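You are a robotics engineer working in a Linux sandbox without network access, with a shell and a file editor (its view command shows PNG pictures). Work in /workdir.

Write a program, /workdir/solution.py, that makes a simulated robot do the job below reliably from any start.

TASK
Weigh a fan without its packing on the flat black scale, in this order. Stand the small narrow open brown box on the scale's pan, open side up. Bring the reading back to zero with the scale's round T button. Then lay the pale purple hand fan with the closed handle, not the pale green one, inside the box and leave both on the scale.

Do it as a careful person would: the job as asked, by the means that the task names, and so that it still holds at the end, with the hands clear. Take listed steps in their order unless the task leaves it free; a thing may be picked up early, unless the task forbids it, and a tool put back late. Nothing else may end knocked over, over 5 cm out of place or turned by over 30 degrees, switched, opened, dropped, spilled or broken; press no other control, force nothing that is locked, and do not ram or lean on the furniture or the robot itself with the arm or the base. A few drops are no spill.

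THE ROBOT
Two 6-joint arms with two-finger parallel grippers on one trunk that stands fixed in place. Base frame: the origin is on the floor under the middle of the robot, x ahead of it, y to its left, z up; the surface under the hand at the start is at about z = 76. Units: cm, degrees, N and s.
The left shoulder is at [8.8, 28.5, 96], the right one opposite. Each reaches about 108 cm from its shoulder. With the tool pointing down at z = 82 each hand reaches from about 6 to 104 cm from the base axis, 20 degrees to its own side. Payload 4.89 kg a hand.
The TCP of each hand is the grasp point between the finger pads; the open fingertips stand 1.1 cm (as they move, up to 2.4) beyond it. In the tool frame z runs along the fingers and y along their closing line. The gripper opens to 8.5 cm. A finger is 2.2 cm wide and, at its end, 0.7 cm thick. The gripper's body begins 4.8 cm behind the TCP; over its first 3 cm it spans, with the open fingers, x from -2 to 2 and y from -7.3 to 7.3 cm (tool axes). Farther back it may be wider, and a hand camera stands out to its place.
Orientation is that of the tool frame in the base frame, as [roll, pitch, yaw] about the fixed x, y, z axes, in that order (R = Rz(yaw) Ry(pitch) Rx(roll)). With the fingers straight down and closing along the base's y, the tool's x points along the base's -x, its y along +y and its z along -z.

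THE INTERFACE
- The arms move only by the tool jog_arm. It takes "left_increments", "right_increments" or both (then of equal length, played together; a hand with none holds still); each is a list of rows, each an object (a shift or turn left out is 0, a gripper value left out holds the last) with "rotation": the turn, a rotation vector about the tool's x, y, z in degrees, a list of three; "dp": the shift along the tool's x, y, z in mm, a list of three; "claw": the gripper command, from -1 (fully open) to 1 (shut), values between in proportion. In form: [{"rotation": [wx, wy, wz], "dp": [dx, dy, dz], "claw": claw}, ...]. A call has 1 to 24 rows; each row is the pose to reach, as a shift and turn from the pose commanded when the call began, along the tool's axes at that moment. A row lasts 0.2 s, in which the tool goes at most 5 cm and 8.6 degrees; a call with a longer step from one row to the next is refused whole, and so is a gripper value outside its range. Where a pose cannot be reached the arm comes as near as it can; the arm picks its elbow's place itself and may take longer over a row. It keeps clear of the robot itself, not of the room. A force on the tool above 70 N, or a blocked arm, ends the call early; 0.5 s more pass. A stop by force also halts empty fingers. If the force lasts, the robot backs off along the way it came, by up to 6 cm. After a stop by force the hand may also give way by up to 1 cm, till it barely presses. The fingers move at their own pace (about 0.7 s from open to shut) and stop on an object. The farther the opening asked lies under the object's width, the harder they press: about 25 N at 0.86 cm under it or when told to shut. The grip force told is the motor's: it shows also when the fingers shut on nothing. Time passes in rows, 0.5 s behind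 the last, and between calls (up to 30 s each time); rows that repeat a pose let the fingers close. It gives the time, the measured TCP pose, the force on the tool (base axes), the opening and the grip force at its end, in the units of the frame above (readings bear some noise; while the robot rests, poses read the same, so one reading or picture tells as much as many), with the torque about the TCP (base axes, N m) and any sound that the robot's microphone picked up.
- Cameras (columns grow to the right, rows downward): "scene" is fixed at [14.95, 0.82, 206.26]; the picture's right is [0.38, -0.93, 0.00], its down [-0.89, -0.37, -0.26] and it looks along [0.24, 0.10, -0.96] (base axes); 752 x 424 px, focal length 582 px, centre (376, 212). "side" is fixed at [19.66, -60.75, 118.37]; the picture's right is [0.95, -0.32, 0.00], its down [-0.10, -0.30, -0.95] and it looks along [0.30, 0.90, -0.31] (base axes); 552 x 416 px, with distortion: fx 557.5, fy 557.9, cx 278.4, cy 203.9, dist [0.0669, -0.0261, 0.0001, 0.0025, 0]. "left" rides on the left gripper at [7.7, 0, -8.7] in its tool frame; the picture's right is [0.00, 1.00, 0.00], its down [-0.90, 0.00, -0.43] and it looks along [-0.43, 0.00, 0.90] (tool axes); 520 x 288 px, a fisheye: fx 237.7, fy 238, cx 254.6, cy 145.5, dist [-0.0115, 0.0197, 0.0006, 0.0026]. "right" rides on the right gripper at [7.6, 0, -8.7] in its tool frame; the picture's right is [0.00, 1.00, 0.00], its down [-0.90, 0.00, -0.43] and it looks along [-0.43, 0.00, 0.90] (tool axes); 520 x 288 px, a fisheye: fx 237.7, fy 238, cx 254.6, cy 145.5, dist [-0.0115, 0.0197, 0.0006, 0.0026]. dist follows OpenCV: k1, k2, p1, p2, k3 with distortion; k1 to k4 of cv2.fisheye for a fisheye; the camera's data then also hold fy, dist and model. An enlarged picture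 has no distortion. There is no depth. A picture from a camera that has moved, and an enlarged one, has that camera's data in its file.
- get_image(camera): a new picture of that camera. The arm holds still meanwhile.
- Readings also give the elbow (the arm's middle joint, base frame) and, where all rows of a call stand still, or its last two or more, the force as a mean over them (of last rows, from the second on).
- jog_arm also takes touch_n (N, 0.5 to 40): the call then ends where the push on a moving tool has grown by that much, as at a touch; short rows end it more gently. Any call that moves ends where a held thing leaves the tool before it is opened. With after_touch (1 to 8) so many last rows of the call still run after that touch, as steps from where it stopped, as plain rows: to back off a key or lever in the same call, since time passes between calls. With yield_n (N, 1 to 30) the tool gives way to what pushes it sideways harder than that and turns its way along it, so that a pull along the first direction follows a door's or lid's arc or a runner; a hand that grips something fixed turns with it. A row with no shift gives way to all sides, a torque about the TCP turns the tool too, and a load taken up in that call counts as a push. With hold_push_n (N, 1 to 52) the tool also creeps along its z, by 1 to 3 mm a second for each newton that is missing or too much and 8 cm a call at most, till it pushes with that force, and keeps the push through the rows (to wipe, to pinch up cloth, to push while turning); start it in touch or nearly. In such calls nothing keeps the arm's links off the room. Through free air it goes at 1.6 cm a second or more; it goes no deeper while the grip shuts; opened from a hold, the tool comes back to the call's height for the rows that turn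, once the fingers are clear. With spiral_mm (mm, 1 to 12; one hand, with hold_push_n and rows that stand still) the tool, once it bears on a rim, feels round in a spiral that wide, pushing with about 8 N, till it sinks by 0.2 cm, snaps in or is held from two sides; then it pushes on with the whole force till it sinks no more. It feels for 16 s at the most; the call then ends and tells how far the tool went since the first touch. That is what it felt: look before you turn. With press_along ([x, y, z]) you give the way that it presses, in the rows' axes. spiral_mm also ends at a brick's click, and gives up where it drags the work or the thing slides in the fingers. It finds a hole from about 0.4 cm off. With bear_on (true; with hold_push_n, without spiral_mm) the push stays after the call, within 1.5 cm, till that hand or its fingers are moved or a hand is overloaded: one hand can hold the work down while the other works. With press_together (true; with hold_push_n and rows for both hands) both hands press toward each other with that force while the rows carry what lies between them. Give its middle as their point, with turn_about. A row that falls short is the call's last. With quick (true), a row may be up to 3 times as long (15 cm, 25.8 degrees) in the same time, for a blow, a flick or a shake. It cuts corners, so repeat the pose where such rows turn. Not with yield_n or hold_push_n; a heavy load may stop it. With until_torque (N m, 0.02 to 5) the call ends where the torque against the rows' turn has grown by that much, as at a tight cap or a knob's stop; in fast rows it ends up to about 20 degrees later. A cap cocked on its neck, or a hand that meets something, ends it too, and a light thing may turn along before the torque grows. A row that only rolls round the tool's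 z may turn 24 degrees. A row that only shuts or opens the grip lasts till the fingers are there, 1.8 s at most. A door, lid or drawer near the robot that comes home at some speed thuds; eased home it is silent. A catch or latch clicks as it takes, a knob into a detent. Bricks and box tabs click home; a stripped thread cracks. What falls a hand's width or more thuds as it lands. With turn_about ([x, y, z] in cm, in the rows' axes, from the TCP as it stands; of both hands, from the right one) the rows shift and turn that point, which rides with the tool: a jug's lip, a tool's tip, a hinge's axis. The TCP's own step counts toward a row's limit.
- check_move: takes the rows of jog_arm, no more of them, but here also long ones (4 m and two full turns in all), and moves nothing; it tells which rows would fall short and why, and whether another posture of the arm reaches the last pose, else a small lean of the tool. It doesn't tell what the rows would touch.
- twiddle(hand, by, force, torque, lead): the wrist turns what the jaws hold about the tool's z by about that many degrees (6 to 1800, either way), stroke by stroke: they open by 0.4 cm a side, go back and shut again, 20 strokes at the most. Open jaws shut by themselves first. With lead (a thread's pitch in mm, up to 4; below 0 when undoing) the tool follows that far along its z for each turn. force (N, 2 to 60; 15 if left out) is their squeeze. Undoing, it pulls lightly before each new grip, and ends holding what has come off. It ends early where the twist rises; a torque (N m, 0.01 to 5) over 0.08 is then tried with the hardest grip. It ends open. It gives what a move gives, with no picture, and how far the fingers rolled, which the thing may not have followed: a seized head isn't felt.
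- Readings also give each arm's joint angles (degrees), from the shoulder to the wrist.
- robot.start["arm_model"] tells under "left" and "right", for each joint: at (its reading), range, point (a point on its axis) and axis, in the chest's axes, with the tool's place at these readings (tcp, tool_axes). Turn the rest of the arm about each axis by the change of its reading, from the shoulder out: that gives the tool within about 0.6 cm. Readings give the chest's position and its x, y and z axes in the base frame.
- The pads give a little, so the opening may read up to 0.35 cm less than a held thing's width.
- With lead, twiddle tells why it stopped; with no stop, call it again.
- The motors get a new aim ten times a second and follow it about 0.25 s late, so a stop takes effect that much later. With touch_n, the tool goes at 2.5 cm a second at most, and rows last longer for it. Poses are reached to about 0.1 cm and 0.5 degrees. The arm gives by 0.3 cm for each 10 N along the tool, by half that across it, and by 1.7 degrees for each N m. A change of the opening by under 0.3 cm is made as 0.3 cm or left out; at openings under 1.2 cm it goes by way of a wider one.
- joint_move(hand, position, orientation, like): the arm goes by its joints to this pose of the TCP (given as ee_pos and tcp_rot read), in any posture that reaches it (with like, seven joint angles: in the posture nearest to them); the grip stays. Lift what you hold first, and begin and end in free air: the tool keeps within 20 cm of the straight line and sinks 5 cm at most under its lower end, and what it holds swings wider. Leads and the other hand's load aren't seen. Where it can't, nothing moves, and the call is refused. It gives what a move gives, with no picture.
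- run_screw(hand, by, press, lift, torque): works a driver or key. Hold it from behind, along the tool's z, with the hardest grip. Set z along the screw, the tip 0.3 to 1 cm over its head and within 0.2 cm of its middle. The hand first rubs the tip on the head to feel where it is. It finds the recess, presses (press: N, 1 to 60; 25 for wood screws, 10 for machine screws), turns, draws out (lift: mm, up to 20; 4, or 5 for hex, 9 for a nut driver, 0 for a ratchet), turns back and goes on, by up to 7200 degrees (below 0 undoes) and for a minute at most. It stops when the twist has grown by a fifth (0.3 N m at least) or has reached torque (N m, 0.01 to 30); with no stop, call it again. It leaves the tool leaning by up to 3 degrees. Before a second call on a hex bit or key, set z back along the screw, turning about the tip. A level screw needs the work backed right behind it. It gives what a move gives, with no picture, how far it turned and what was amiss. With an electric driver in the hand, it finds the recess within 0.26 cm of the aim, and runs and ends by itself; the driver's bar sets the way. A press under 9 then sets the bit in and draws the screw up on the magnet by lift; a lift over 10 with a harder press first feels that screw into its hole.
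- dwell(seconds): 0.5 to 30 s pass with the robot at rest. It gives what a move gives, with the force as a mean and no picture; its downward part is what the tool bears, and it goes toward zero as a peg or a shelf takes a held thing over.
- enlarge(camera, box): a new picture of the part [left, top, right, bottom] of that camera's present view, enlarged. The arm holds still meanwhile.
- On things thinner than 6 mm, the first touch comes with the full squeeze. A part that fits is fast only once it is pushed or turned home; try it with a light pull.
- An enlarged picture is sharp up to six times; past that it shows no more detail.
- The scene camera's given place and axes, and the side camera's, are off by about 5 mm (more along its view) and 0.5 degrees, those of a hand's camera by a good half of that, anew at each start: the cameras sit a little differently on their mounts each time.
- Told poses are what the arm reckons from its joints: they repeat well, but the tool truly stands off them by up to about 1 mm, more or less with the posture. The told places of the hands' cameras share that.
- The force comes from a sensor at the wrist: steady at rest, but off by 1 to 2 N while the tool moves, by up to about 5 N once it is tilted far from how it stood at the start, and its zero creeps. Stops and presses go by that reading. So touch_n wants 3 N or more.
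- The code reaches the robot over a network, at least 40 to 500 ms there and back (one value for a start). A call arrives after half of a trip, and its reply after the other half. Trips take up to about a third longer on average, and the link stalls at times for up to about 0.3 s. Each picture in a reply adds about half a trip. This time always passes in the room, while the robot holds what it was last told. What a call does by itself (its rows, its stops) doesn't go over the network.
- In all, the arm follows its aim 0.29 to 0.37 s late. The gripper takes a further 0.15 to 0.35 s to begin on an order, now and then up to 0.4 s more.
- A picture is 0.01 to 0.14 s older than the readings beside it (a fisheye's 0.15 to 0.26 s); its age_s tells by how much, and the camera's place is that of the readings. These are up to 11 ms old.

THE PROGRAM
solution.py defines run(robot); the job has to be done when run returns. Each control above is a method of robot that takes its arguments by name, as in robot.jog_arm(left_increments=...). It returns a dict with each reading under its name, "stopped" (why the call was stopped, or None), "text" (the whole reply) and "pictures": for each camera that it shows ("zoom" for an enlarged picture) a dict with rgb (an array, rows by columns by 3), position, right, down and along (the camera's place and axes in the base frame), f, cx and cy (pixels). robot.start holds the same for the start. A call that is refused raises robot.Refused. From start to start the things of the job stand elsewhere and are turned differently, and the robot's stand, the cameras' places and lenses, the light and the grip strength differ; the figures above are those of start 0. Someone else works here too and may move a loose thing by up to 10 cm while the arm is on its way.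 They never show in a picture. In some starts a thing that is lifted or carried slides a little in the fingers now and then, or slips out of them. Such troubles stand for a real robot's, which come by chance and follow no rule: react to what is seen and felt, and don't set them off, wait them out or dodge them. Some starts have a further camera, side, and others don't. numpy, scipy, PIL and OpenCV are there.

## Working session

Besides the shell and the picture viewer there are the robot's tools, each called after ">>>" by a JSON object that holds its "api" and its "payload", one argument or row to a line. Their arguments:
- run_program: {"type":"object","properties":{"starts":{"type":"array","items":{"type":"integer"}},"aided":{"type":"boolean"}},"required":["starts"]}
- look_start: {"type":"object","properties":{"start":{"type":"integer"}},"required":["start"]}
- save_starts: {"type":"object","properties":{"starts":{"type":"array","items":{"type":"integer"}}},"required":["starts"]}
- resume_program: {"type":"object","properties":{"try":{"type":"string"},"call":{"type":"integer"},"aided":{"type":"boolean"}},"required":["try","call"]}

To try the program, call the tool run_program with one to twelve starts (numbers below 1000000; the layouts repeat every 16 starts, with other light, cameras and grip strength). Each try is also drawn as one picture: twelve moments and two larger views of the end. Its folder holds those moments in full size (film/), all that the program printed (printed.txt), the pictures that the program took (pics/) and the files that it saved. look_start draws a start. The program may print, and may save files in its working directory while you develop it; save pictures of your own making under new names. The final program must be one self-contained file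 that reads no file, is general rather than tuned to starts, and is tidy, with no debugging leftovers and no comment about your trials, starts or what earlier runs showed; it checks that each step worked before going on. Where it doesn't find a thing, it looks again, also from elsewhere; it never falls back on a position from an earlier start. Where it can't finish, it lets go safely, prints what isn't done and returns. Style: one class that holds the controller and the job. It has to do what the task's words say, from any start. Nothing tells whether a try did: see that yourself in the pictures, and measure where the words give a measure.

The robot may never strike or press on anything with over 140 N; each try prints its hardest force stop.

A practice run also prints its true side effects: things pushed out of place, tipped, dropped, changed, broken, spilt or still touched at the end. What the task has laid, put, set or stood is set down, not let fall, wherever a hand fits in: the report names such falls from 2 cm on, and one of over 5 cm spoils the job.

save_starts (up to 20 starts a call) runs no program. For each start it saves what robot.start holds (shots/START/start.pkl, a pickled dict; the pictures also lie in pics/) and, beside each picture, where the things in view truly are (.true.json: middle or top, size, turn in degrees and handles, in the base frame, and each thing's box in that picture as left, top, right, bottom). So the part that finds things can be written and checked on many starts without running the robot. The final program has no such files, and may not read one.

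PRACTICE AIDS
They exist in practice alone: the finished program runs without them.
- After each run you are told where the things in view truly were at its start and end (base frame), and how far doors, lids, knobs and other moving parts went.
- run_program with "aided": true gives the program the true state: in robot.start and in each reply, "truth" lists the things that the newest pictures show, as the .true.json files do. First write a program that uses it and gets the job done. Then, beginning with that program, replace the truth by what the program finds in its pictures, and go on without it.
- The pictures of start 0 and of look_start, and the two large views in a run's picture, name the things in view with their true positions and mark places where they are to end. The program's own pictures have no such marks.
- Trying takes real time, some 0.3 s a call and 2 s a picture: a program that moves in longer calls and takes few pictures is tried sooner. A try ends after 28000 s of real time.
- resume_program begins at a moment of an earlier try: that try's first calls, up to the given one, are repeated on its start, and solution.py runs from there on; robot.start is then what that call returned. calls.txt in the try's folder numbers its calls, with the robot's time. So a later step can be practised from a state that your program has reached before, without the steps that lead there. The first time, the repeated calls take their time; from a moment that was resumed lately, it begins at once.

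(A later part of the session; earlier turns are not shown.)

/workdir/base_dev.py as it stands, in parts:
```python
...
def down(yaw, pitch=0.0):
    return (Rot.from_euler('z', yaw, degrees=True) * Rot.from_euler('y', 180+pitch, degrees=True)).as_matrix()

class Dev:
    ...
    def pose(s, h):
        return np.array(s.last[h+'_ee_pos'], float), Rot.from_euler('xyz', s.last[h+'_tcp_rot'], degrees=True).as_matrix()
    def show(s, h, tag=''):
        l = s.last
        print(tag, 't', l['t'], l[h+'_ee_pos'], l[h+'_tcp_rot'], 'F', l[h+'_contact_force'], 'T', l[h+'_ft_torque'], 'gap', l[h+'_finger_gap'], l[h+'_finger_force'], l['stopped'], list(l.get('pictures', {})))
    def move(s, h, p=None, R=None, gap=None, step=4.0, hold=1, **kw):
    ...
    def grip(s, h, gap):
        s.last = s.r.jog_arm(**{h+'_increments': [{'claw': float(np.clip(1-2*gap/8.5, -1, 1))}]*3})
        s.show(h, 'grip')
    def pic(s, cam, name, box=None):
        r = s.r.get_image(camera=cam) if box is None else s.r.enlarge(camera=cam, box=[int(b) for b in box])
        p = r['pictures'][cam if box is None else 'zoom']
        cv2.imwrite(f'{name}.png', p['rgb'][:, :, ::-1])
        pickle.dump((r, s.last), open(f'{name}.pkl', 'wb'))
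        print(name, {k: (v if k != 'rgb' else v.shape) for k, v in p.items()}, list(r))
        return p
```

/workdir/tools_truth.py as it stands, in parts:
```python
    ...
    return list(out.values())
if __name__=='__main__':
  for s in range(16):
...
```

View /workdir/view/a.png

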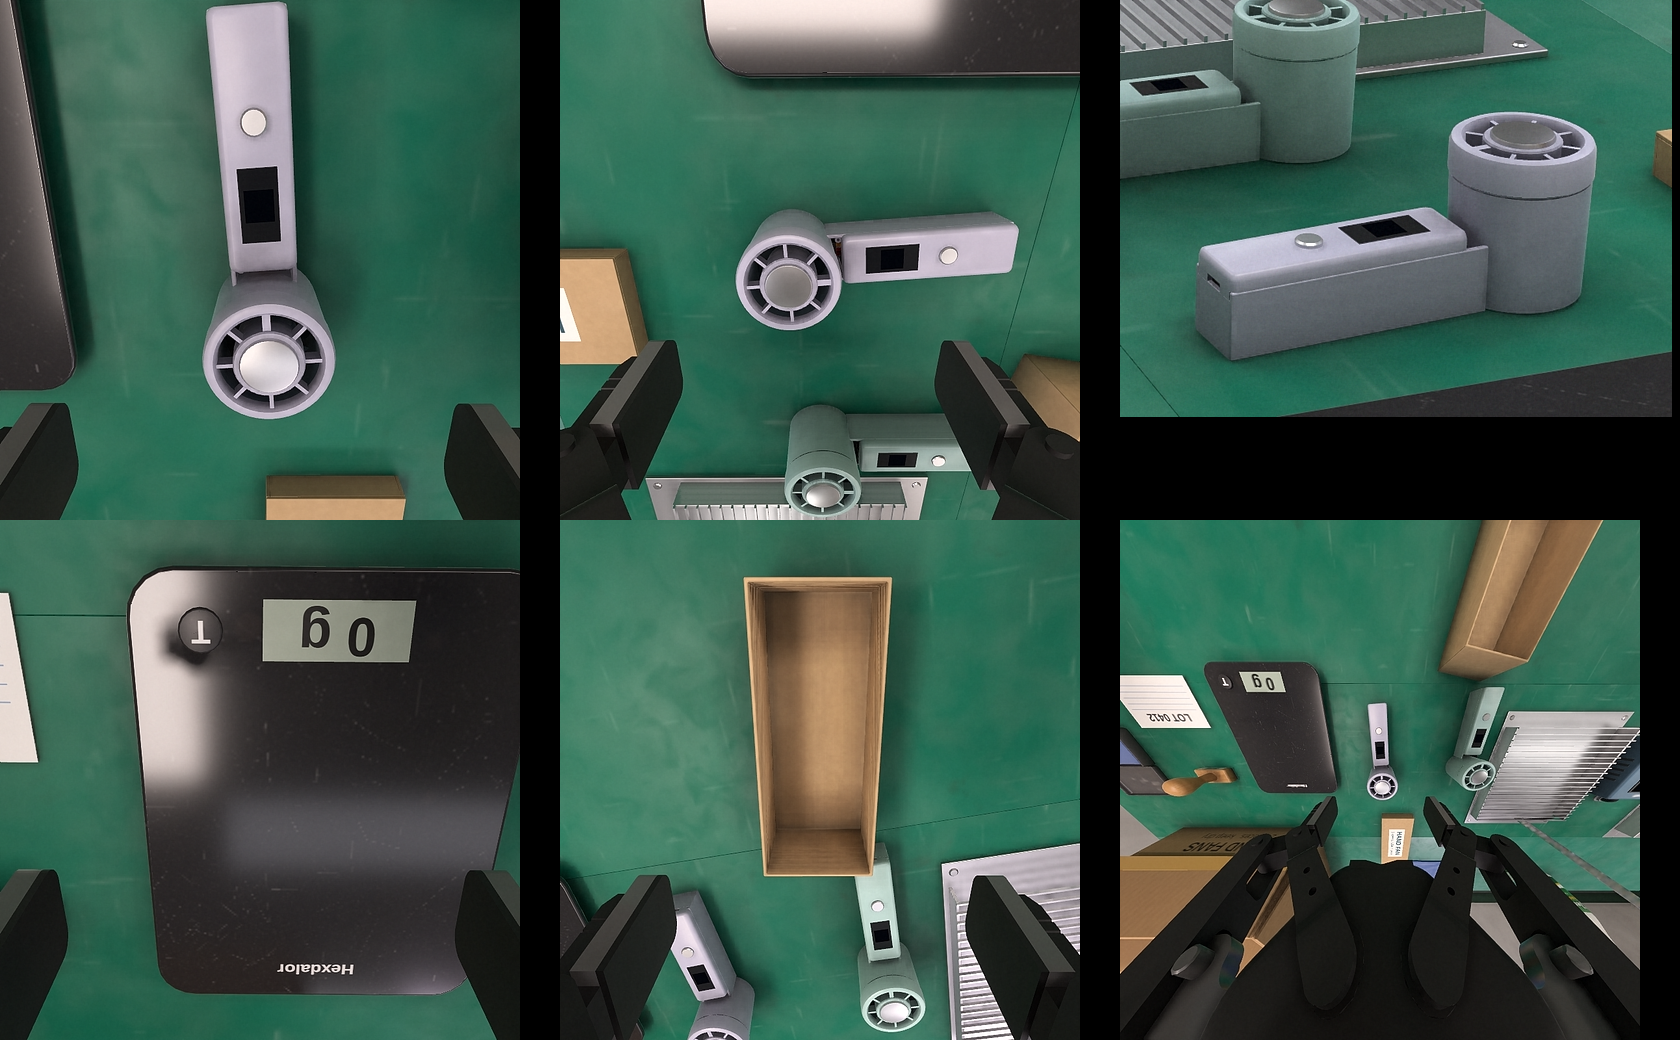

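View /workdir/view/b.png

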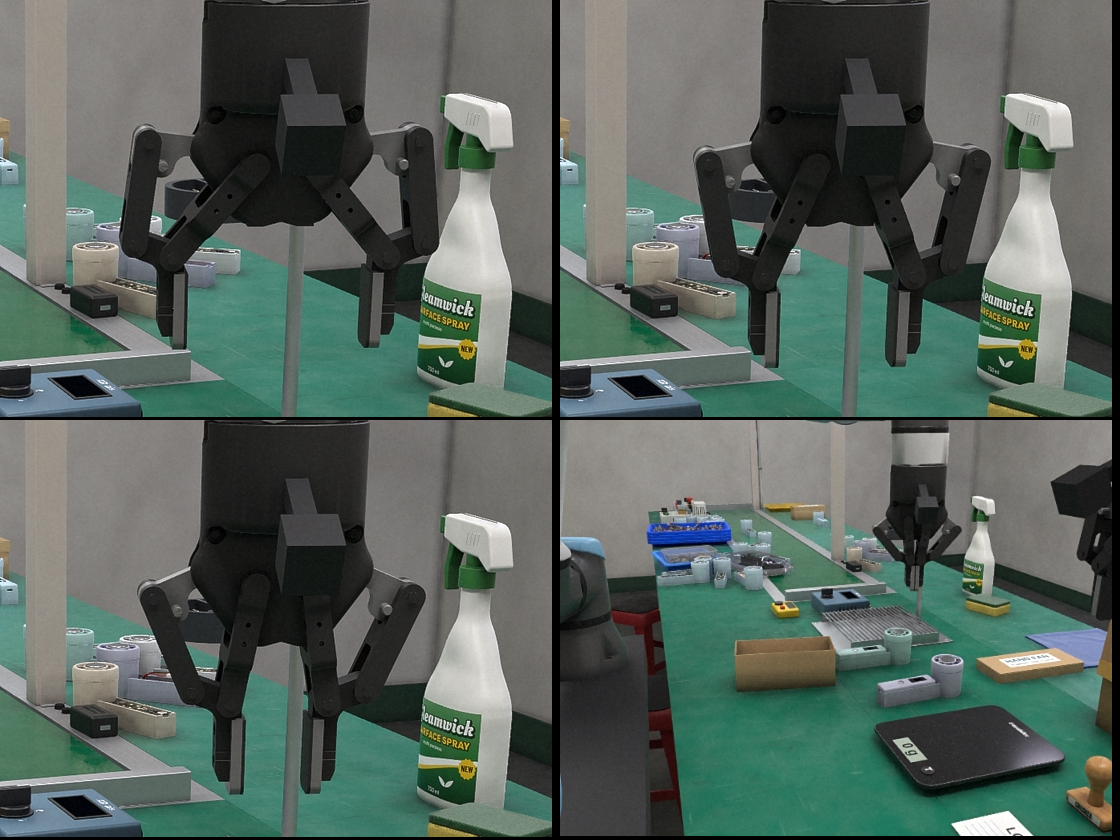

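```bash
cd /workdir && sed -i "s/^        print(name, {k.*$/        pass/" base_dev.py && cat base_dev.py > solution.py; cat >> solution.py <<'E'
def run(robot):
    d = Dev(robot)
    d.move('right', [55,-30,105])
    d.move('left', [40.5,31.7,87], down(-10), gap=5.0)
    d.move('left', [40.5,31.7,86], down(-10), gap=5.0)
    for g in (5.0,4.5,4.1,3.7,3.3,2.9,2.2,1.5):
        d.grip('left',g)
        d.move('left', [40.5,31.7,79.5], down(-10), step=0.3, touch_n=3)
        print('   >>>',g,d.last['left_ee_pos'],[l for l in d.last['text'].split('\n') if not l.startswith(('left_','right_','chest'))])
        d.move('left', [40.5,31.7,85.5], down(-10))
E
```

```text
(no output)
```

>>> {"api": "run_program", "payload": {
  "starts": [0],
  "aided": true
}}

```text
start 0: the program ran to its end; ended at 55 s after 27 calls; force stops 0; side effects: none; picture: runs/003_start0/film.png
truly, at the start (base frame, cm): fan box middle [40.5, 31.7, 79.5], turned 80.0 degrees; bench scale pan top [60.8, 0.0, 77.8], turned -90.0 degrees; bench scale tare button middle [50.4, -5.5, 77.9], slid to -0.0 (shut 0.0, open 0.2); finished fan middle [61.0, 17.6, 79.2], turned -176.0 degrees; fan box top [40.5, 31.7, 76.1], turned 80.0 degrees; vane wheel middle [71.0, 53.0, 98.5], turned to 0.0 degrees (shut 0.0, open 360.0); green fan power button middle [55.1, 34.0, 79.4], slid to -0.0 (shut 0.0, open 0.1); handle cover middle [56.1, 34.0, 79.0], turned 180.0 degrees; finished fan middle [59.0, 34.0, 79.2], turned 180.0 degrees; bench scale middle [59.0, 0.0, 76.9], turned -90.0 degrees; rubber stamp middle [66.0, -17.0, 79.9], turned -90.0 degrees; lot card middle [53.0, -20.0, 76.1], turned -90.0 degrees; purple fan power button middle [57.1, 17.4, 79.4], slid to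 -0.0 (shut 0.0, open 0.1); handle cover middle [58.1, 17.4, 79.0], turned -176.0 degrees; air tester switch middle [60.6, 70.0, 81.1], turned to 0.0 degrees (shut 0.0, open 90.0); ink pad middle [64.0, -35.0, 76.8], turned -90.0 degrees
truly, at the end (base frame, cm): fan box middle [40.5, 31.7, 79.5], turned 80.0 degrees; bench scale pan top [60.8, 0.0, 77.8], turned -90.0 degrees; bench scale tare button middle [50.4, -5.5, 77.9], slid to -0.0 (shut 0.0, open 0.2); finished fan middle [61.0, 17.6, 79.2], turned -176.0 degrees; fan box top [40.5, 31.7, 76.1], turned 80.0 degrees; green fan power button middle [55.1, 34.0, 79.4], slid to -0.0 (shut 0.0, open 0.1); handle cover middle [56.1, 34.0, 79.0], turned 180.0 degrees; finished fan middle [59.0, 34.0, 79.2], turned 180.0 degrees; purple fan power button middle [57.1, 17.4, 79.4], slid to -0.0 (shut 0.0, open 0.1); handle cover middle [58.1, 17.4, 79.0], turned -176.0 degrees; ink pad middle [64.0, -35.0, 76.8], turned -90.0 degrees; lot card middle [53.0, -20.0, 76.1], turned -90.0 degrees; rubber stamp middle [66.0, -17.0, 79.9], turned -90.0 degrees; bench scale middle [59.0, 0.0, 76.9], turned -90.0 degrees; zero key middle [48.8, 69.5, 78.5], slid to -0.0 (shut 0.0, open 0.2); vane wheel middle [71.0, 53.0, 98.5], turned to 0.0 degrees (shut 0.0, open 360.0)
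truly, parts that move: bench scale tare button slides from 0 (shut) to 2 (open) mm: -0 at the start, -0 to -0 on the way, -0 at the end; vane wheel turns from 0 (shut) to 360 (open) degrees: 0 at the start, 0 to 0 on the way, 0 at the end; green fan power button slides from 0 (shut) to 1 (open) mm: -0 at the start, -0 to -0 on the way, -0 at the end; purple fan power button slides from 0 (shut) to 1 (open) mm: -0 at the start, -0 to -0 on the way, -0 at the end; air tester switch turns from 0 (shut) to 90 (open) degrees: 0 at the start, 0 to 0 on the way, 0 at the end; zero key slides from 0 (shut) to 2 (open) mm: -0 at the start, -0 to -0 on the way, -0 at the end
ies on the row's line, as far along as the tool got"]
 t 33.7 [40.44, 31.73, 85.47] [180.0, -0.1, 169.7] F [-0.1, 0.5, -0.3] T [-0.08, -0.01, -0.01] gap 3.28 0.1 None []
grip t 35.1 [40.44, 31.72, 85.47] [180.0, -0.1, 169.7] F [-0.1, 0.3, -0.4] T [-0.05, -0.02, -0.02] gap 2.89 0.1 None []
 t 39.0 [40.5, 31.72, 81.29] [179.8, 0.3, 170.2] F [-0.1, 0.3, 1.3] T [-0.06, 0.02, -0.01] gap 2.89 0.0 stopped in row 16 (left hand): the force on the tool changed by as much as was asked; the commanded pose now lies on the row's line, as far along as the tool got []
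   >>> 2.9 [40.5, 31.72, 81.29] ['t: 39.0', "left joints allow a turn about the tool's z of: [160.0, -190.0]", "stopped in row 16 (left hand): the force on the tool changed by as much as was asked; the commanded pose now lies on the row's line, as far along as the tool got"]
 t 40.4 [40.45, 31.69, 85.48] [180.0, -0.2, 169.8] F [0.1, 0.5, -0.6] T [-0.06, 0.02, -0.01] gap 2.89 0.0 None []
grip t 42.1 [40.45, 31.69, 85.49] [180.0, -0.1, 169.7] F [0.0, 0.3, -0.6] T [-0.03, 0.0, -0.01] gap 2.2 0.0 None []
 t 46.1 [40.58, 31.76, 81.16] [-180.0, -0.2, 170.2] F [-0.4, -0.1, 0.8] T [0.01, -0.09, -0.01] gap 2.2 0.0 stopped in row 17 (left hand): the force on the tool changed by as much as was asked; the commanded pose now lies on the row's line, as far along as the tool got []
   >>> 2.2 [40.58, 31.76, 81.16] ['t: 46.1', "left joints allow a turn about the tool's z of: [160.0, -190.0]", "stopped in row 17 (left hand): the force on the tool changed by as much as was asked; the commanded pose now lies on the row's line, as far along as the tool got"]
 t 47.5 [40.47, 31.67, 85.55] [180.0, 0.0, 169.7] F [0.2, -0.1, -0.1] T [0.01, 0.03, 0.0] gap 2.2 0.1 None []
grip t 49.2 [40.47, 31.67, 85.55] [180.0, 0.0, 169.7] F [0.1, -0.1, 0.1] T [0.01, 0.01, -0.01] gap 1.48 0.0 None []
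 t 53.5 [40.52, 31.67, 80.98] [-179.9, -0.1, 170.2] F [0.1, 0.4, 1.2] T [-0.05, -0.03, 0.01] gap 1.48 0.0 stopped in row 18 (left hand): the force on the tool changed by as much as was asked; the commanded pose now lies on the row's line, as far along as the tool got []
   >>> 1.5 [40.52, 31.67, 80.98] ['t: 53.5', "left joints allow a turn about the tool's z of: [160.0, -190.0]", "stopped in row 18 (left hand): the force on the tool changed by as much as was asked; the commanded pose now lies on the row's line, as far along as the tool got"]
 t 54.9 [40.47, 31.77, 85.5] [180.0, 0.3, 170.2] F [-0.2, 0.0, -0.3] T [0.0, -0.02, -0.01] gap 1.52 0.1 None []
```

```bash
cd /workdir && grep -B1 '>>>' runs/003_start0/printed.txt | cut -c1-140
```

```text
 t 8.9 [40.6, 31.66, 84.48] [180.0, -0.1, 169.7] F [0.5, 0.0, 0.6] T [-0.05, 0.04, 0.01] gap 5.04 0.2 stopped in row 7 (left hand): the forc
   >>> 5.0 [40.6, 31.66, 84.48] ['t: 8.9', "left joints allow a turn about the tool's z of: [160.0, -190.0]", "stopped in row 7 (left hand):
--
 t 13.6 [40.47, 31.7, 84.58] [-179.7, 0.2, 170.2] F [0.4, 0.3, 0.8] T [-0.05, -0.01, -0.01] gap 4.52 0.3 stopped in row 5 (left hand): the f
   >>> 4.5 [40.47, 31.7, 84.58] ['t: 13.6', "left joints allow a turn about the tool's z of: [160.0, -190.0]", "stopped in row 5 (left hand)
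--
 t 18.7 [40.52, 31.73, 84.14] [179.9, -0.1, 170.2] F [0.0, -0.1, -0.4] T [0.0, 0.01, 0.0] gap 4.08 0.1 stopped in row 7 (left hand): the for
   >>> 4.1 [40.52, 31.73, 84.14] ['t: 18.7', "left joints allow a turn about the tool's z of: [160.0, -190.0]", "stopped in row 7 (left hand
--
 t 25.6 [40.55, 31.72, 81.4] [179.9, -0.1, 169.7] F [-0.2, 0.2, 1.2] T [-0.02, -0.06, -0.01] gap 3.68 0.0 stopped in row 17 (left hand): the
   >>> 3.7 [40.55, 31.72, 81.4] ['t: 25.6', "left joints allow a turn about the tool's z of: [160.0, -190.0]", "stopped in row 17 (left hand
--
 t 32.4 [40.52, 31.66, 81.36] [-180.0, -0.2, 170.2] F [0.2, 0.4, 0.7] T [-0.09, -0.03, 0.02] gap 3.28 0.0 stopped in row 17 (left hand): the
   >>> 3.3 [40.52, 31.66, 81.36] ['t: 32.4', "left joints allow a turn about the tool's z of: [160.0, -190.0]", "stopped in row 17 (left han
--
 t 39.0 [40.5, 31.72, 81.29] [179.8, 0.3, 170.2] F [-0.1, 0.3, 1.3] T [-0.06, 0.02, -0.01] gap 2.89 0.0 stopped in row 16 (left hand): the f
   >>> 2.9 [40.5, 31.72, 81.29] ['t: 39.0', "left joints allow a turn about the tool's z of: [160.0, -190.0]", "stopped in row 16 (left hand
--
 t 46.1 [40.58, 31.76, 81.16] [-180.0, -0.2, 170.2] F [-0.4, -0.1, 0.8] T [0.01, -0.09, -0.01] gap 2.2 0.0 stopped in row 17 (left hand): th
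   >>> 2.2 [40.58, 31.76, 81.16] ['t: 46.1', "left joints allow a turn about the tool's z of: [160.0, -190.0]", "stopped in row 17 (left han
--
 t 53.5 [40.52, 31.67, 80.98] [-179.9, -0.1, 170.2] F [0.1, 0.4, 1.2] T [-0.05, -0.03, 0.01] gap 1.48 0.0 stopped in row 18 (left hand): the
   >>> 1.5 [40.52, 31.67, 80.98] ['t: 53.5', "left joints allow a turn about the tool's z of: [160.0, -190.0]", "stopped in row 18 (left han
```

```bash
cd /workdir && python3 - <<'E'
s=open('base_dev.py').read()
s=s.replace("l['stopped'], list(l.get('pictures', {})))","(l['stopped'] or '')[:90], [x for x in l['text'].split('\\n') if not x.startswith(('left','right','chest','t:','stopped','truth'))])")
open('base_dev.py','w').write(s)
E
cat base_dev.py > solution.py; cat >> solution.py <<'E'
def run(robot):
    d = Dev(robot)
    L='left'
    d.move('right', [45,-45,110])
    d.move(L, [40.5,31.7,87], down(-62), gap=5.4)
    for th in (35,39,43,47):
        R=down(-10-90+th)
        d.move(L, [40.5,31.7,85.6], R)
        d.move(L, [40.5,31.7,82], R, step=0.3, touch_n=3)
        print('   >>>',th,d.last['left_ee_pos'])
        d.move(L, [40.5,31.7,85.6], R)
    d.move(L, [40.5,31.7,87], down(-10), gap=8.5)
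    d.pic(L,'box_pre')
    d.move(L, [40.5,31.7,81.0], down(-10), step=0.5, touch_n=3)
    d.grip(L,6.8)
    d.pic(L,'box_grip')
    d.move(L, [40.5,31.7,90], down(-10))
    d.move(L, [60.8,0,90], down(-90))
    d.pic(L,'box_held')
    d.move(L, [60.8,0,84], down(-90))
    d.move(L, [60.8,0,82], down(-90), step=0.2, touch_n=3)
    d.grip(L,8.5)
    d.move(L, [60.8,0,98], down(-90))
    d.pic(L,'box_placed',[135,10,375,250])
    d.move(L, [54,-3,92], down(0),gap=0)
    d.pic(L,'read1',[155,40,355,220])
    d.move(L, [50.4,-5.5,82], down(0))
    d.pic(L,'button')
    d.move(L, [50.4,-5.5,79.8], down(0), step=0.15, touch_n=6)
    d.move(L, [50.4,-5.5,84], down(0))
    d.move(L, [54,-3,92], down(0))
    d.pic(L,'read2',[155,40,355,220])
    hx,hy=61+5.05*np.cos(np.radians(4)),17.65+5.05*np.sin(np.radians(4))
    d.move(L, [hx,hy,92], down(56),gap=8.5)
    d.pic(L,'fan_hover')
    d.move(L, [hx,hy,85], down(56))
    d.pic(L,'fan_pre')
    d.move(L, [hx,hy,81.8], down(56), step=0.5, touch_n=3)
    d.grip(L,4.3)
    d.pic(L,'fan_grip')
    d.move(L, [hx,hy,92.5], down(56),hold=4)
    d.pic(L,'fan_held')
    d.move(L, [60.8,-4.57,92.5], down(-38))
    d.move(L, [60.8,-4.57,91.5], down(-38))
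    d.pic(L,'fan_over')
    d.pic(L,'fan_overz',[60,0,460,288])
    d.move(L, [60.8,-4.57,83], down(-38), step=0.4, touch_n=3)
    d.pic(L,'fan_in')
    d.pic('side','fan_in_side',[320,200,520,380])
    d.grip(L,5.9)
    d.pic(L,'fan_rel')
    d.move(L, [60.8,-4.57,88], down(-38), step=0.6)
    d.move(L, [60.8,0,98], down(0))
    d.pic(L,'end',[120,0,400,250])
E
```

```text
(no output)
```

>>> {"api": "run_program", "payload": {
  "starts": [0],
  "aided": true
}}

```text
start 0: the program ran to its end; ended at 89 s after 56 calls; force stops 0; side effects: none; picture: runs/004_start0/film.png
truly, at the start (base frame, cm): fan box middle [40.5, 31.7, 79.5], turned 80.0 degrees; bench scale pan top [60.8, 0.0, 77.8], turned -90.0 degrees; bench scale tare button middle [50.4, -5.5, 77.9], slid to -0.0 (shut 0.0, open 0.2); finished fan middle [61.0, 17.6, 79.2], turned -176.0 degrees; fan box top [40.5, 31.7, 76.1], turned 80.0 degrees; vane wheel middle [71.0, 53.0, 98.5], turned to 0.0 degrees (shut 0.0, open 360.0); green fan power button middle [55.1, 34.0, 79.4], slid to -0.0 (shut 0.0, open 0.1); handle cover middle [56.1, 34.0, 79.0], turned 180.0 degrees; finished fan middle [59.0, 34.0, 79.2], turned 180.0 degrees; bench scale middle [59.0, 0.0, 76.9], turned -90.0 degrees; rubber stamp middle [66.0, -17.0, 79.9], turned -90.0 degrees; lot card middle [53.0, -20.0, 76.1], turned -90.0 degrees; purple fan power button middle [57.1, 17.4, 79.4], slid to -0.0 (shut 0.0, open 0.1); handle cover middle [58.1, 17.4, 79.0], turned -176.0 degrees; air tester switch middle [60.6, 70.0, 81.1], turned to 0.0 degrees (shut 0.0, open 90.0); ink pad middle [64.0, -35.0, 76.8], turned -90.0 degrees
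truly, at the end (base frame, cm): fan box middle [60.9, 0.1, 81.3], turned 0.0 degrees; bench scale pan top [60.8, 0.0, 77.8], turned -90.0 degrees; bench scale tare button middle [50.4, -5.5, 77.9], slid to -0.0 (shut 0.0, open 0.2); finished fan middle [60.9, 0.6, 81.4], turned 90.0 degrees; fan box top [60.9, 0.1, 77.9], turned 0.0 degrees; handle cover middle [60.9, 3.4, 81.1], turned 90.0 degrees; purple fan power button middle [60.9, 4.5, 81.6], slid to -0.0 (shut 0.0, open 0.1); fan impeller middle [60.9, -4.5, 80.5], turned to 5.6 degrees (shut 0.0, open 360.0); bench scale middle [59.0, 0.0, 76.9], turned -90.0 degrees; rubber stamp middle [66.0, -17.0, 79.9], turned -90.0 degrees; lot card middle [53.0, -20.0, 76.1], turned -90.0 degrees; ink pad middle [64.0, -35.0, 76.8], turned -90.0 degrees; handle cover middle [56.1, 34.0, 79.0], turned 180.0 degrees; box lid middle [86.0, 22.0, 77.0], turned -90.0 degrees; finished fan middle [59.0, 34.0, 79.2], turned 180.0 degrees; shipping carton middle [96.2, -18.5, 85.5], turned -90.0 degrees
truly, parts that move: bench scale tare button slides from 0 (shut) to 2 (open) mm: -0 at the start, -0 to 1.4 on the way, -0 at the end; vane wheel turns from 0 (shut) to 360 (open) degrees: 0 at the start, 0 to 0 on the way, 0 at the end; green fan power button slides from 0 (shut) to 1 (open) mm: -0 at the start, -0 to -0 on the way, -0 at the end; purple fan power button slides from 0 (shut) to 1 (open) mm: -0 at the start, -0 to -0 on the way, -0 at the end; air tester switch turns from 0 (shut) to 90 (open) degrees: 0 at the start, 0 to 0 on the way, 0 at the end; zero key slides from 0 (shut) to 2 (open) mm: -0 at the start, -0 to -0 on the way, -0 at the end; count key slides from 0 (shut) to 2 (open) mm: -0 at the start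, -0 to -0 on the way, -0 at the end; fan impeller turns from 0 (shut) to 360 (open) degrees: -0 at the start, -0 to 5.6 on the way, 5.6 at the end
36 11.9  []
 t 42.5 [60.85, 0.03, 84.06] [179.5, -0.2, 89.8] F [0.5, 0.0, -0.2] T [-0.01, 0.06, 0.0] gap 7.36 11.8  []
 t 44.8 [60.87, -0.0, 82.85] [-180.0, 0.1, 89.8] F [-0.1, 0.6, 0.7] T [-0.1, -0.02, 0.01] gap 7.36 12.0 stopped in row 8 (left hand): the force on the tool changed by as much as was asked; the c []
grip t 46.6 [60.87, -0.0, 82.85] [-180.0, 0.1, 89.8] F [-0.1, 0.3, 0.7] T [-0.04, -0.01, 0.0] gap 8.52 0.1  []
 t 48.3 [60.73, -0.0, 98.07] [-179.9, 0.0, 90.2] F [-0.3, 0.3, -0.1] T [-0.06, -0.05, -0.01] gap 8.52 0.1  []
 t 51.9 [54.0, -3.04, 91.89] [179.9, -0.1, 179.8] F [0.0, -0.2, 0.2] T [0.03, -0.01, 0.0] gap 0.0 20.4  []
 t 53.8 [50.46, -5.49, 82.05] [-179.9, -0.1, -179.7] F [-0.2, 0.3, 0.4] T [-0.05, -0.04, 0.0] gap 0.0 20.0  []
 t 57.8 [50.46, -5.47, 80.28] [179.9, 0.4, 179.8] F [-0.3, 0.3, 2.4] T [-0.02, -0.01, 0.0] gap 0.0 15.5 stopped in row 16 (left hand): the force on the tool changed by as much as was asked; the  ['heard: click']
 t 59.0 [50.42, -5.5, 83.95] [-179.9, -0.1, 179.8] F [0.3, 0.5, -0.4] T [-0.07, 0.04, 0.0] gap 0.0 21.0  []
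 t 60.5 [53.97, -2.98, 91.93] [-179.9, -0.2, -179.7] F [-0.3, -0.1, -0.2] T [0.01, -0.04, -0.01] gap 0.0 20.1  []
 t 63.2 [66.05, 18.01, 92.15] [-179.8, 0.2, -124.2] F [-0.4, -0.2, -0.1] T [0.02, -0.05, 0.0] gap 8.52 0.0  []
 t 64.8 [66.03, 17.99, 85.01] [-180.0, -0.1, -123.8] F [0.5, 0.2, 0.6] T [-0.03, 0.07, 0.0] gap 8.52 0.1  []
 t 67.4 [66.02, 17.99, 81.85] [-180.0, -0.1, -123.8] F [-0.1, 0.3, 1.0] T [-0.05, -0.01, 0.0] gap 8.52 0.1  []
grip t 69.3 [66.04, 17.98, 81.79] [179.7, 0.1, -123.8] F [-0.4, 0.0, 0.2] T [-0.06, -0.1, -0.01] gap 5.36 24.6  []
 t 71.8 [65.98, 18.03, 92.51] [-179.9, -0.1, -124.3] F [-0.3, 0.4, -1.4] T [-0.06, -0.1, 0.0] gap 5.36 23.9  []
 t 75.5 [60.83, -4.6, 92.43] [-180.0, 0.0, 142.4] F [0.1, 0.5, -1.1] T [-0.14, 0.02, 0.01] gap 5.36 23.8  []
 t 76.6 [60.81, -4.53, 91.55] [-179.9, 0.1, 141.9] F [0.4, -0.4, -0.7] T [-0.01, 0.05, 0.0] gap 5.36 24.4  []
 t 82.2 [60.87, -4.49, 84.06] [-179.9, 0.0, 141.9] F [-0.1, -0.2, -0.6] T [-0.03, -0.01, -0.01] gap 5.36 24.5 stopped in row 21 (left hand): the force on the tool changed by as much as was asked; the  []
grip t 84.5 [60.88, -4.5, 84.07] [179.9, -0.4, 141.9] F [0.3, 0.2, 0.6] T [-0.04, 0.05, 0.0] gap 5.95 0.0  []
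 t 87.1 [60.73, -4.57, 88.0] [-179.9, 0.2, 141.9] F [-0.2, -0.3, -0.7] T [0.03, -0.02, -0.02] gap 5.95 0.0  []
 t 89.0 [60.71, -0.03, 98.01] [179.9, 0.5, 180.0] F [-0.1, -0.1, -0.3] T [0.0, -0.01, 0.0] gap 5.95 0.0  []
```

```bash
cd /workdir && cat > mont.py <<'E'
import sys,cv2,numpy as np
def montage(ims,cols,out,w=None,labels=None):
    ims=[cv2.imread(i) if isinstance(i,str) else i for i in ims]
    if w: ims=[cv2.resize(i,(w,int(i.shape[0]*w/i.shape[1])),interpolation=cv2.INTER_AREA) for i in ims]
    rows=[]
    W=max(i.shape[1] for i in ims)
    for k in range(0,len(ims),cols):
        r=ims[k:k+cols]; H=max(i.shape[0] for i in r)
        c=np.zeros((H,W*cols,3),np.uint8)
        for j,i in enumerate(r):
            c[:i.shape[0],j*W:j*W+i.shape[1]]=i
            if labels: cv2.putText(c,str(labels[k+j]),(j*W+3,14),0,0.45,(0,255,255),1)
        rows.append(c)
    cv2.imwrite(out,np.vstack(rows))
if __name__=='__main__':
    montage(sys.argv[3:],int(sys.argv[1]),'/workdir/view/a.png',int(sys.argv[2]) or None,[a.split('/')[-1][:-4] for a in sys.argv[3:]])
E
head -24 runs/004_start0/printed.txt | cut -c1-150; cd runs/004_start0; python3 ../../mont.py 3 0 box_pre.png box_held.png button.png fan_pre.png fan_held.png fan_over.png fan_in.png fan_rel.png fan_hover.png read1.png read2.png end.png
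```

```text
 t 2.9 [44.98, -45.01, 109.98] [179.9, 0.0, -180.0] F [0.7, 0.9, 0.4] T [-0.14, 0.11, -0.02] gap 8.52 0.1  []
 t 5.5 [40.44, 31.77, 86.99] [179.9, -0.1, 118.2] F [0.2, -0.4, 0.3] T [0.06, 0.03, 0.01] gap 5.43 0.1  []
 t 6.7 [40.56, 31.69, 85.64] [-179.9, 0.3, 114.7] F [-0.1, -0.1, 0.1] T [0.0, -0.02, 0.0] gap 5.43 0.0  []
 t 10.2 [40.5, 31.7, 81.94] [-179.9, -0.2, 115.2] F [-0.2, -0.4, 0.4] T [0.03, -0.03, 0.0] gap 5.43 0.0  []
   >>> 35 [40.5, 31.7, 81.94]
 t 11.4 [40.47, 31.68, 85.66] [179.8, -0.1, 114.7] F [0.0, 0.2, -0.3] T [-0.03, 0.0, 0.0] gap 5.43 0.1  []
 t 12.6 [40.55, 31.73, 85.57] [179.9, -0.1, 119.3] F [-0.5, 0.3, 0.6] T [-0.04, -0.07, -0.01] gap 5.43 0.1  []
 t 15.9 [40.48, 31.62, 81.99] [-179.6, 0.3, 118.8] F [-0.3, 0.0, 0.6] T [0.0, -0.04, -0.01] gap 5.43 0.0  []
   >>> 39 [40.48, 31.62, 81.99]
 t 17.1 [40.5, 31.72, 85.63] [179.9, -0.1, 118.8] F [-0.1, 0.2, -0.3] T [-0.02, -0.04, -0.01] gap 5.43 0.0  []
 t 18.2 [40.49, 31.71, 85.63] [179.9, -0.1, 123.2] F [0.0, 0.3, 0.0] T [-0.05, -0.01, -0.01] gap 5.43 0.1  []
 t 21.8 [40.5, 31.69, 81.96] [179.9, -0.1, 123.2] F [-0.5, -0.3, 1.1] T [0.03, -0.08, 0.0] gap 5.43 0.1  []
   >>> 43 [40.5, 31.69, 81.96]
 t 23.0 [40.52, 31.73, 85.57] [180.0, 0.4, 122.7] F [-0.4, 0.4, -0.2] T [-0.06, -0.07, -0.01] gap 5.43 0.0  []
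 t 24.1 [40.51, 31.72, 85.57] [179.9, -0.1, 127.1] F [-0.1, -0.2, 0.1] T [0.03, -0.02, -0.01] gap 5.43 0.0  []
 t 26.3 [40.44, 31.68, 84.06] [179.9, -0.1, 127.0] F [-0.4, 0.6, 0.1] T [-0.08, -0.06, 0.0] gap 5.43 0.1 stopped in row 7 (left hand): the force on th
   >>> 47 [40.44, 31.68, 84.06]
 t 27.5 [40.57, 31.74, 85.66] [-179.7, -0.2, 127.1] F [0.2, -0.3, -0.2] T [0.04, 0.02, -0.01] gap 5.43 0.0  []
 t 29.6 [40.45, 31.64, 86.94] [179.9, 0.0, 170.2] F [0.5, 0.3, -0.8] T [-0.04, 0.07, -0.01] gap 8.52 0.1  []
 t 33.3 [40.55, 31.66, 80.99] [-180.0, 0.0, 170.2] F [0.0, 0.5, 0.8] T [-0.08, -0.01, 0.01] gap 8.52 0.0  []
grip t 35.8 [40.56, 31.65, 81.07] [-179.8, 0.1, 169.6] F [0.2, 0.2, 2.2] T [0.05, 0.08, -0.02] gap 7.36 12.2  []
 t 37.7 [40.49, 31.76, 89.95] [-179.9, -0.1, 170.2] F [-0.2, 0.7, -0.2] T [-0.1, -0.03, -0.01] gap 7.36 12.3  []
 t 40.8 [60.79, -0.02, 89.95] [-179.9, 0.0, 90.2] F [-0.3, 0.9, -0.1] T [-0.13, -0.03, 0.0] gap 7.36 11.9  []
 t 42.5 [60.85, 0.03, 84.06] [179.5, -0.2, 89.8] F [0.5, 0.0, -0.2] T [-0.01, 0.06, 0.0] gap 7.36 11.8  []
```

View /workdir/view/a.png

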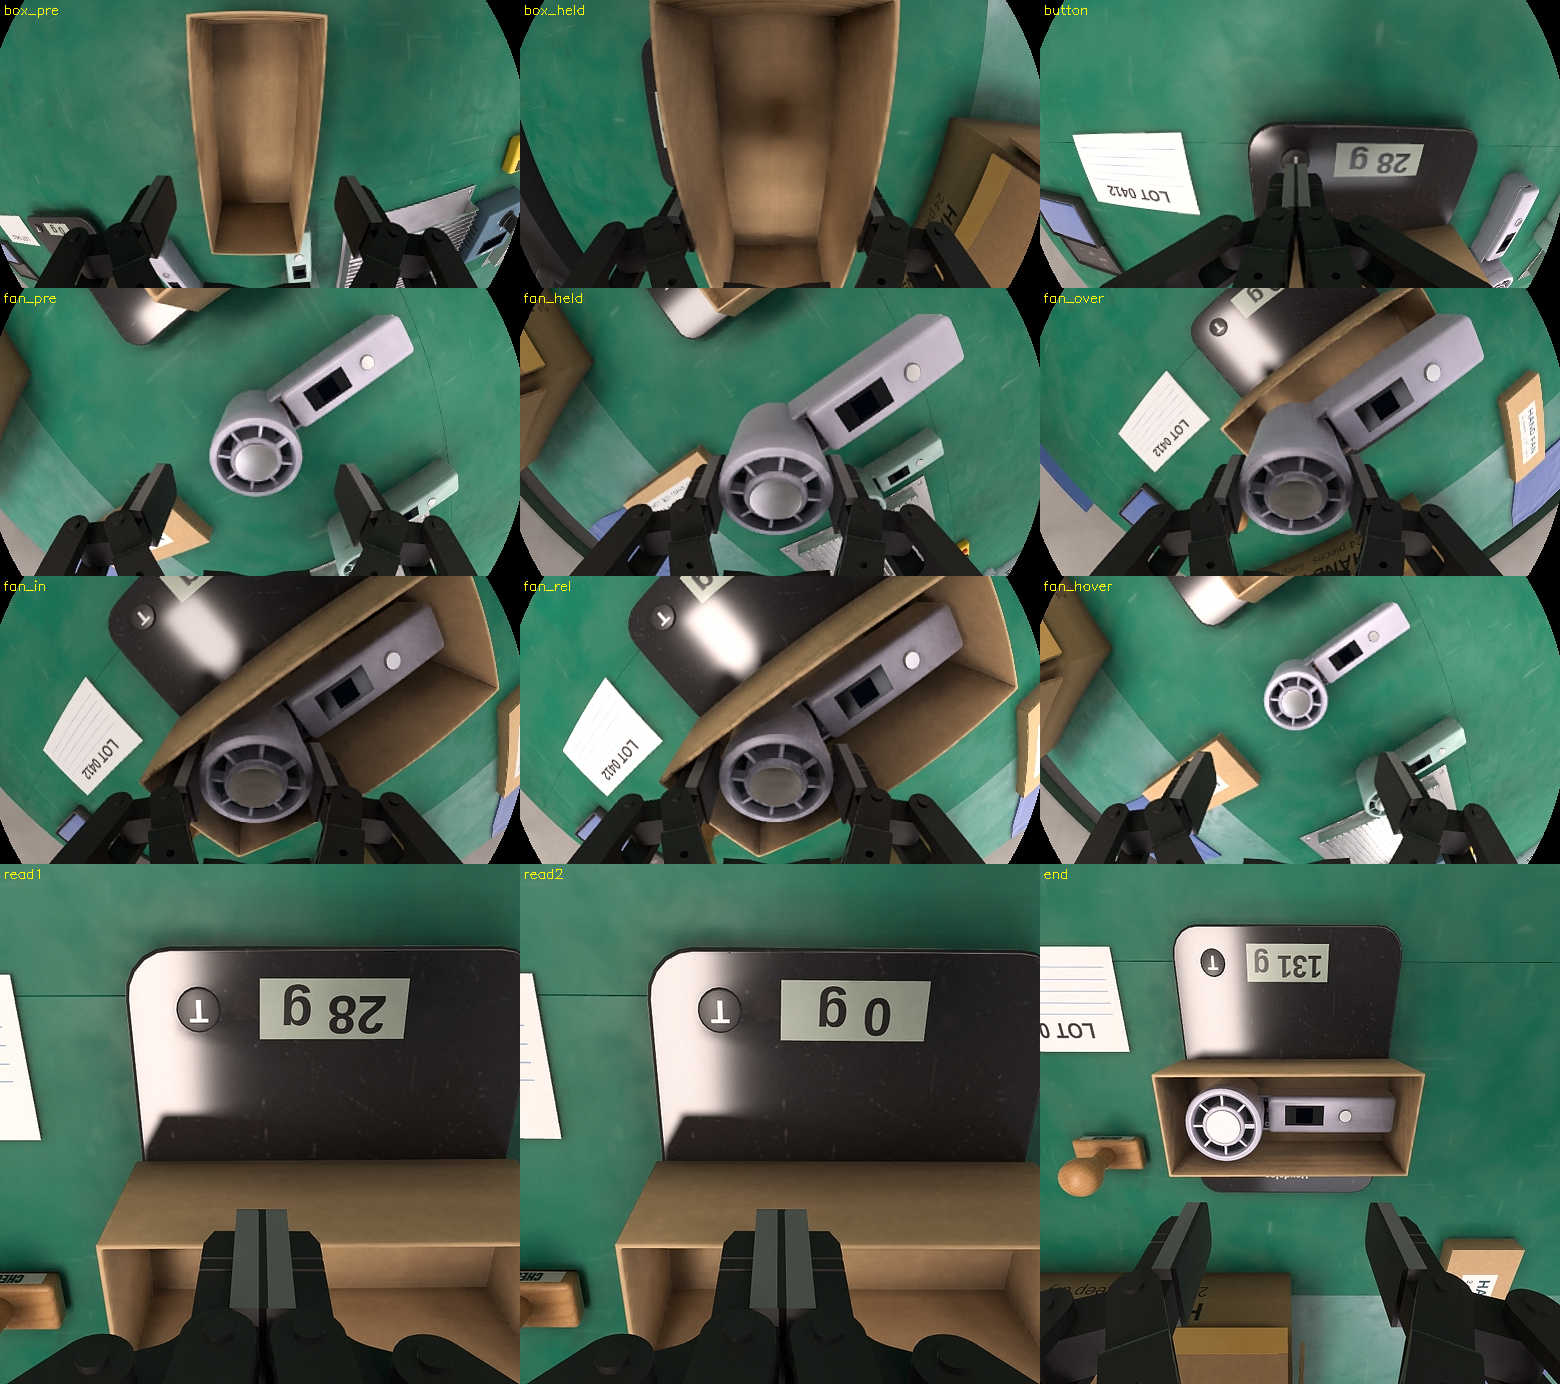

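```bash
cd /workdir && python3 - <<'E'
import pickle
r,l=pickle.load(open('runs/004_start0/end.pkl','rb'))
print(type(r['truth']), r['truth'][:2] if isinstance(r['truth'],list) else list(r['truth']))
print([k for k in l], l.get('truth'))
r,l=pickle.load(open('runs/004_start0/fan_in.pkl','rb'))
print([k for k in l])
E
cat base_dev.py > solution.py; cat >> solution.py <<'E'
def run(robot):
    import sys,io
    d = Dev(robot)
    log=open('log.txt','w'); out=sys.stdout; sys.stdout=log
    def say(*a):
        print(*a); print(*a,file=out)
    try: job(d,robot,say)
    finally:
        sys.stdout=out; log.close()
def job(d,robot,say):
    L='left'; T={}; cnt=[0]
    def upd(tr):
        for t in tr:
            if t['name']=='bench scale tare button': T['button']=t
            if t['name']=='bench scale pan': T['pan']=t
        for t in tr:
            k=None
            if t['name']=='fan box' and 'centre' in t: k='box'
            if t['name']=='bench scale': k='scale'
            if t['name']=='finished fan':
                g=np.array(T['pan0']['top'][:2] if 'pan0' in T else T['pan']['top'][:2])+[-1.8,34]
                k='green' if np.linalg.norm(np.array(t['centre'][:2])-g)<3 else 'fan'
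            if k: T[k]=t
        T.setdefault('pan0',T['pan'])
    def br(k): t=T[k]; return (k,t['centre'],t['yaw'],t['tilt'])
    def pic(name,box=None,cam=L):
        cnt[0]+=1; n=f'{cnt[0]:02d}_{name}'
        d.pic(cam,n,box); upd(pickle.load(open(n+'.pkl','rb'))[0]['truth']); print(n,[br(k) for k in ('box','fan','scale') if k in T])
    upd(robot.start['truth']); b0=br('box'); f0=br('fan')
    d.move('right', [42,-48,112])
    d.move(L,[42,12,115],down(0)); pic('survey'); pic('scene',cam='scene')
    for att in range(3):
        for i in range(4):
            b=T['box']; c=np.array(b['centre']); y=(b['yaw']+90)%180-180
            d.move(L,[c[0],c[1],98],down(y),gap=8.5); pic('boxhover',[125,0,385,260])
            if T['box']['centre']!=b['centre']: say('box moved hover',b0,br('box')); continue
            d.move(L,[c[0],c[1],87],down(y)); pic('boxpre')
            if T['box']['centre']!=b['centre']: say('box moved pre',b0,br('box')); continue
            break
        if b['tilt']>20: say('box tipped'); return
        if d.move(L,[c[0],c[1],81],down(y),step=0.5,touch_n=3)['stopped']:
            pic('boxhit'); say('hit',br('box')); d.move(L,[c[0],c[1],98]); continue
        d.grip(L,6.6)
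        pan=np.array(T['pan']['top'])
        ok=True
        for p,R in (([c[0],c[1],87],down(y)),([pan[0],pan[1],87],down(-90)),([pan[0],pan[1],84],down(-90))):
            if p[2]==87: p[2]=90
            r=d.move(L,p,R)
            if r['stopped'] or r['left_finger_gap']<7: ok=False; break
        pic('boxheld'); say('box carry',r['stopped'],r['left_ee_pos'],br('box'))
        if not ok:
            d.move(L,d.pose(L)[0]+[0,0,10],gap=8.5); pic('lost'); pic('lostscene',cam='scene'); say('lost',br('box')); continue
        d.move(L,[pan[0],pan[1],82],down(-90),step=0.2,touch_n=3); d.grip(L,8.5)
        d.move(L,[pan[0],pan[1],98],down(-90)); pic('boxplaced',[125,0,385,260]); break
    bt=np.array(T['button']['centre'])
    d.move(L,[pan[0]-2,pan[1],99],down(0)); pic('read1',[115,0,395,280]); pic('read1f')
    bt=np.array(T['button']['centre'])
    d.move(L,[bt[0],bt[1],90],down(0),gap=0)
    d.move(L,[bt[0],bt[1],82],down(0)); pic('button')
    d.move(L,[bt[0],bt[1],79.8],down(0),step=0.15,touch_n=6)
    d.move(L,[bt[0],bt[1],90],down(0)); pic('read2',[200,60,380,200])
    for att in range(3):
        for i in range(4):
            f=T['fan']; a=np.radians(f['yaw']); h=np.array(f['centre'][:2])-5.05*np.array([np.cos(a),np.sin(a)]); y=f['yaw']+180+58
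            d.move(L,[h[0],h[1],95],down(y),gap=8.5); pic('fanhover',[170,0,410,240])
            if T['fan']['centre']!=f['centre']: say('fan moved hover',f0,br('fan')); continue
            if f['tilt']>20: say('fan tipped'); return
            d.move(L,[h[0],h[1],86],down(y)); pic('fanpre')
            if T['fan']['centre']!=f['centre']: say('fan moved pre',f0,br('fan')); continue
            break
        if d.move(L,[h[0],h[1],81.8],down(y),step=0.5,touch_n=3)['stopped']:
            pic('fanhit'); say('hit',br('fan')); d.move(L,[h[0],h[1],98]); continue
        d.grip(L,4.3); pic('fangrip')
        b=np.array(T['box']['centre'])
        ok=True
        for p,R in (([h[0],h[1],92.5],down(y)),([b[0],b[1]-5.05,92.5],down(-32))):
            r=d.move(L,p,R)
            if r['stopped'] or r['left_finger_gap']<4.6: ok=False; break
            pic('fanheld')
        say('fan carry',r['stopped'],r['left_ee_pos'],br('fan'),br('box'))
        if not ok:
            d.move(L,d.pose(L)[0]+[0,0,8],gap=8.5); pic('lost'); pic('lostscene',cam='scene'); say('lost',br('fan'),br('box')); continue
        r=d.move(L,[b[0],b[1]-5.05,87.2],down(-32),step=0.5,touch_n=3); pic('fanhalf')
        if not r['stopped']:
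            d.move(L,[b[0],b[1]-4.3,87.2],down(-32))
            r=d.move(L,[b[0],b[1]-4.3,83],down(-32),step=0.3,touch_n=3)
        pic('fanin'); say('in',r['left_ee_pos'])
        d.grip(L,5.9); d.move(L,d.pose(L)[0]+[0,0,5],step=0.6)
        d.move(L,[pan[0]-2,pan[1],99],down(0),gap=8.5); pic('end',[115,0,395,280]); break
    say(br('box'),br('fan'))
E
```

```text
<class 'list'> [{'name': 'fan box', 'centre': [60.9, 0.1, 81.3], 'size': [7.4, 17.6, 7.0], 'yaw': 0.0, 'tilt': 0, 'foot_top_z': [77.8, 84.8]}, {'name': 'bench scale pan', 'top': [60.8, 0.0, 77.8], 'size': [14.6, 14.0], 'yaw': -90.0}]
['stopped', 'text', 't', 'left_ee_pos', 'left_tcp_rot', 'left_contact_force', 'left_ft_torque', 'left_finger_gap', 'left_finger_force', 'left_joint angles', 'left_elbow', 'right_ee_pos', 'right_tcp_rot', 'right_contact_force', 'right_ft_torque', 'right_finger_gap', 'right_finger_force', 'right_joint angles', 'right_elbow', "left joints allow a turn about the tool's z of", 'chest position', 'chest axes', 'truth', 'pictures'] [{'name': 'fan box', 'centre': [60.9, 0.1, 81.3], 'size': [7.4, 17.6, 7.0], 'yaw': 0.0, 'tilt': 0, 'foot_top_z': [77.8, 84.8]}, {'name': 'bench scale pan', 'top': [60.8, 0.0, 77.8], 'size': [14.6, 14.0], 'yaw': -90.0}, {'name': 'bench scale tare button', 'centre': [50.4, -5.5, 77.9], 'handles': [[50.4, -5.5, 78.1]], 'moves': 'slides', 'axis': [0.0, 0.0, -1.0], 'now': -0.0, 'shut_open': [0.0, 0.2]}, {'name': 'finished fan', 'centre': [60.9, 0.6, 81.4], 'size': [15.5, 5.4, 6.4], 'yaw': 90.0, 'tilt': 0, 'foot_top_z': [78.2, 84.5]}, {'name': 'fan box', 'top': [60.9, 0.1, 77.9], 'size': [7.0, 17.2], 'yaw': 0.0}, {'name': 'handle cover', 'centre': [60.9, 3.4, 81.1], 'size': [9.8, 2.9, 0.9], 'yaw': 90.0, 'tilt': 0, 'foot_top_z': [80.7, 81.6]}, {'name': 'purple fan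 power button', 'centre': [60.9, 4.5, 81.6], 'handles': [[60.9, 4.5, 81.8]], 'moves': 'slides', 'axis': [0.0, 0.0, -1.0], 'now': -0.0, 'shut_open': [0.0, 0.1]}, {'name': 'fan impeller', 'centre': [60.9, -4.5, 80.5], 'moves': 'turns', 'axis': [0.0, 0.0, 1.0], 'pivot': [60.9, -4.5, 80.5], 'now': 5.6, 'shut_open': [0.0, 360.0]}, {'name': 'bench scale', 'centre': [59.0, 0.0, 76.9], 'size': [17.0, 22.0, 1.8], 'yaw': -90.0, 'tilt': 0, 'foot_top_z': [76.0, 77.8]}, {'name': 'rubber stamp', 'centre': [66.0, -17.0, 79.9], 'size': [6.2, 3.2, 7.8], 'yaw': -90.0, 'tilt': 0, 'foot_top_z': [76.0, 83.8], 'handles': [[66.0, -17.0, 82.1]]}, {'name': 'lot card', 'centre': [53.0, -20.0, 76.1], 'size': [12.7, 7.6, 0.2], 'yaw': -90.0, 'tilt': 0, 'foot_top_z': [76.0, 76.2]}, {'name': 'ink pad', 'centre': [64.0, -35.0, 76.8], 'size': [11.0, 14.4, 1.6], 'yaw': -90.0, 'tilt': 0, 'foot_top_z': [76.0, 77.6]}, {'name': 'handle cover', 'centre': [56.1, 34.0, 79.0], 'size': [9.8, 2.9, 0.9], 'yaw': 180.0, 'tilt': 0, 'foot_top_z': [78.5, 79.4]}, {'name': 'green fan power button', 'centre': [55.1, 34.0, 79.4], 'handles': [[55.1, 34.0, 79.6]], 'moves': 'slides', 'axis': [0.0, 0.0, -1.0], 'now': -0.0, 'shut_open': [0.0, 0.1]}, {'name': 'box lid', 'centre': [86.0, 22.0, 77.0], 'size': [7.9, 18.1, 2.0], 'yaw': -90.0, 'tilt': 0, 'foot_top_z': [76.0, 78.0]}, {'name': 'finished fan', 'centre': [59.0, 34.0, 79.2], 'size': [15.5, 5.4, 6.4], 'yaw': 180.0, 'tilt': 0, 'foot_top_z': [76.0, 82.4]}]
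['stopped', 'text', 't', 'left_ee_pos', 'left_tcp_rot', 'left_contact_force', 'left_ft_torque', 'left_finger_gap', 'left_finger_force', 'left_joint angles', 'left_elbow', 'right_ee_pos', 'right_tcp_rot', 'right_contact_force', 'right_ft_torque', 'right_finger_gap', 'right_finger_force', 'right_joint angles', 'right_elbow', "left joints allow a turn about the tool's z of", 'chest position', 'chest axes', 'stopped in row 21 (left hand)', 'truth', 'pictures']
```

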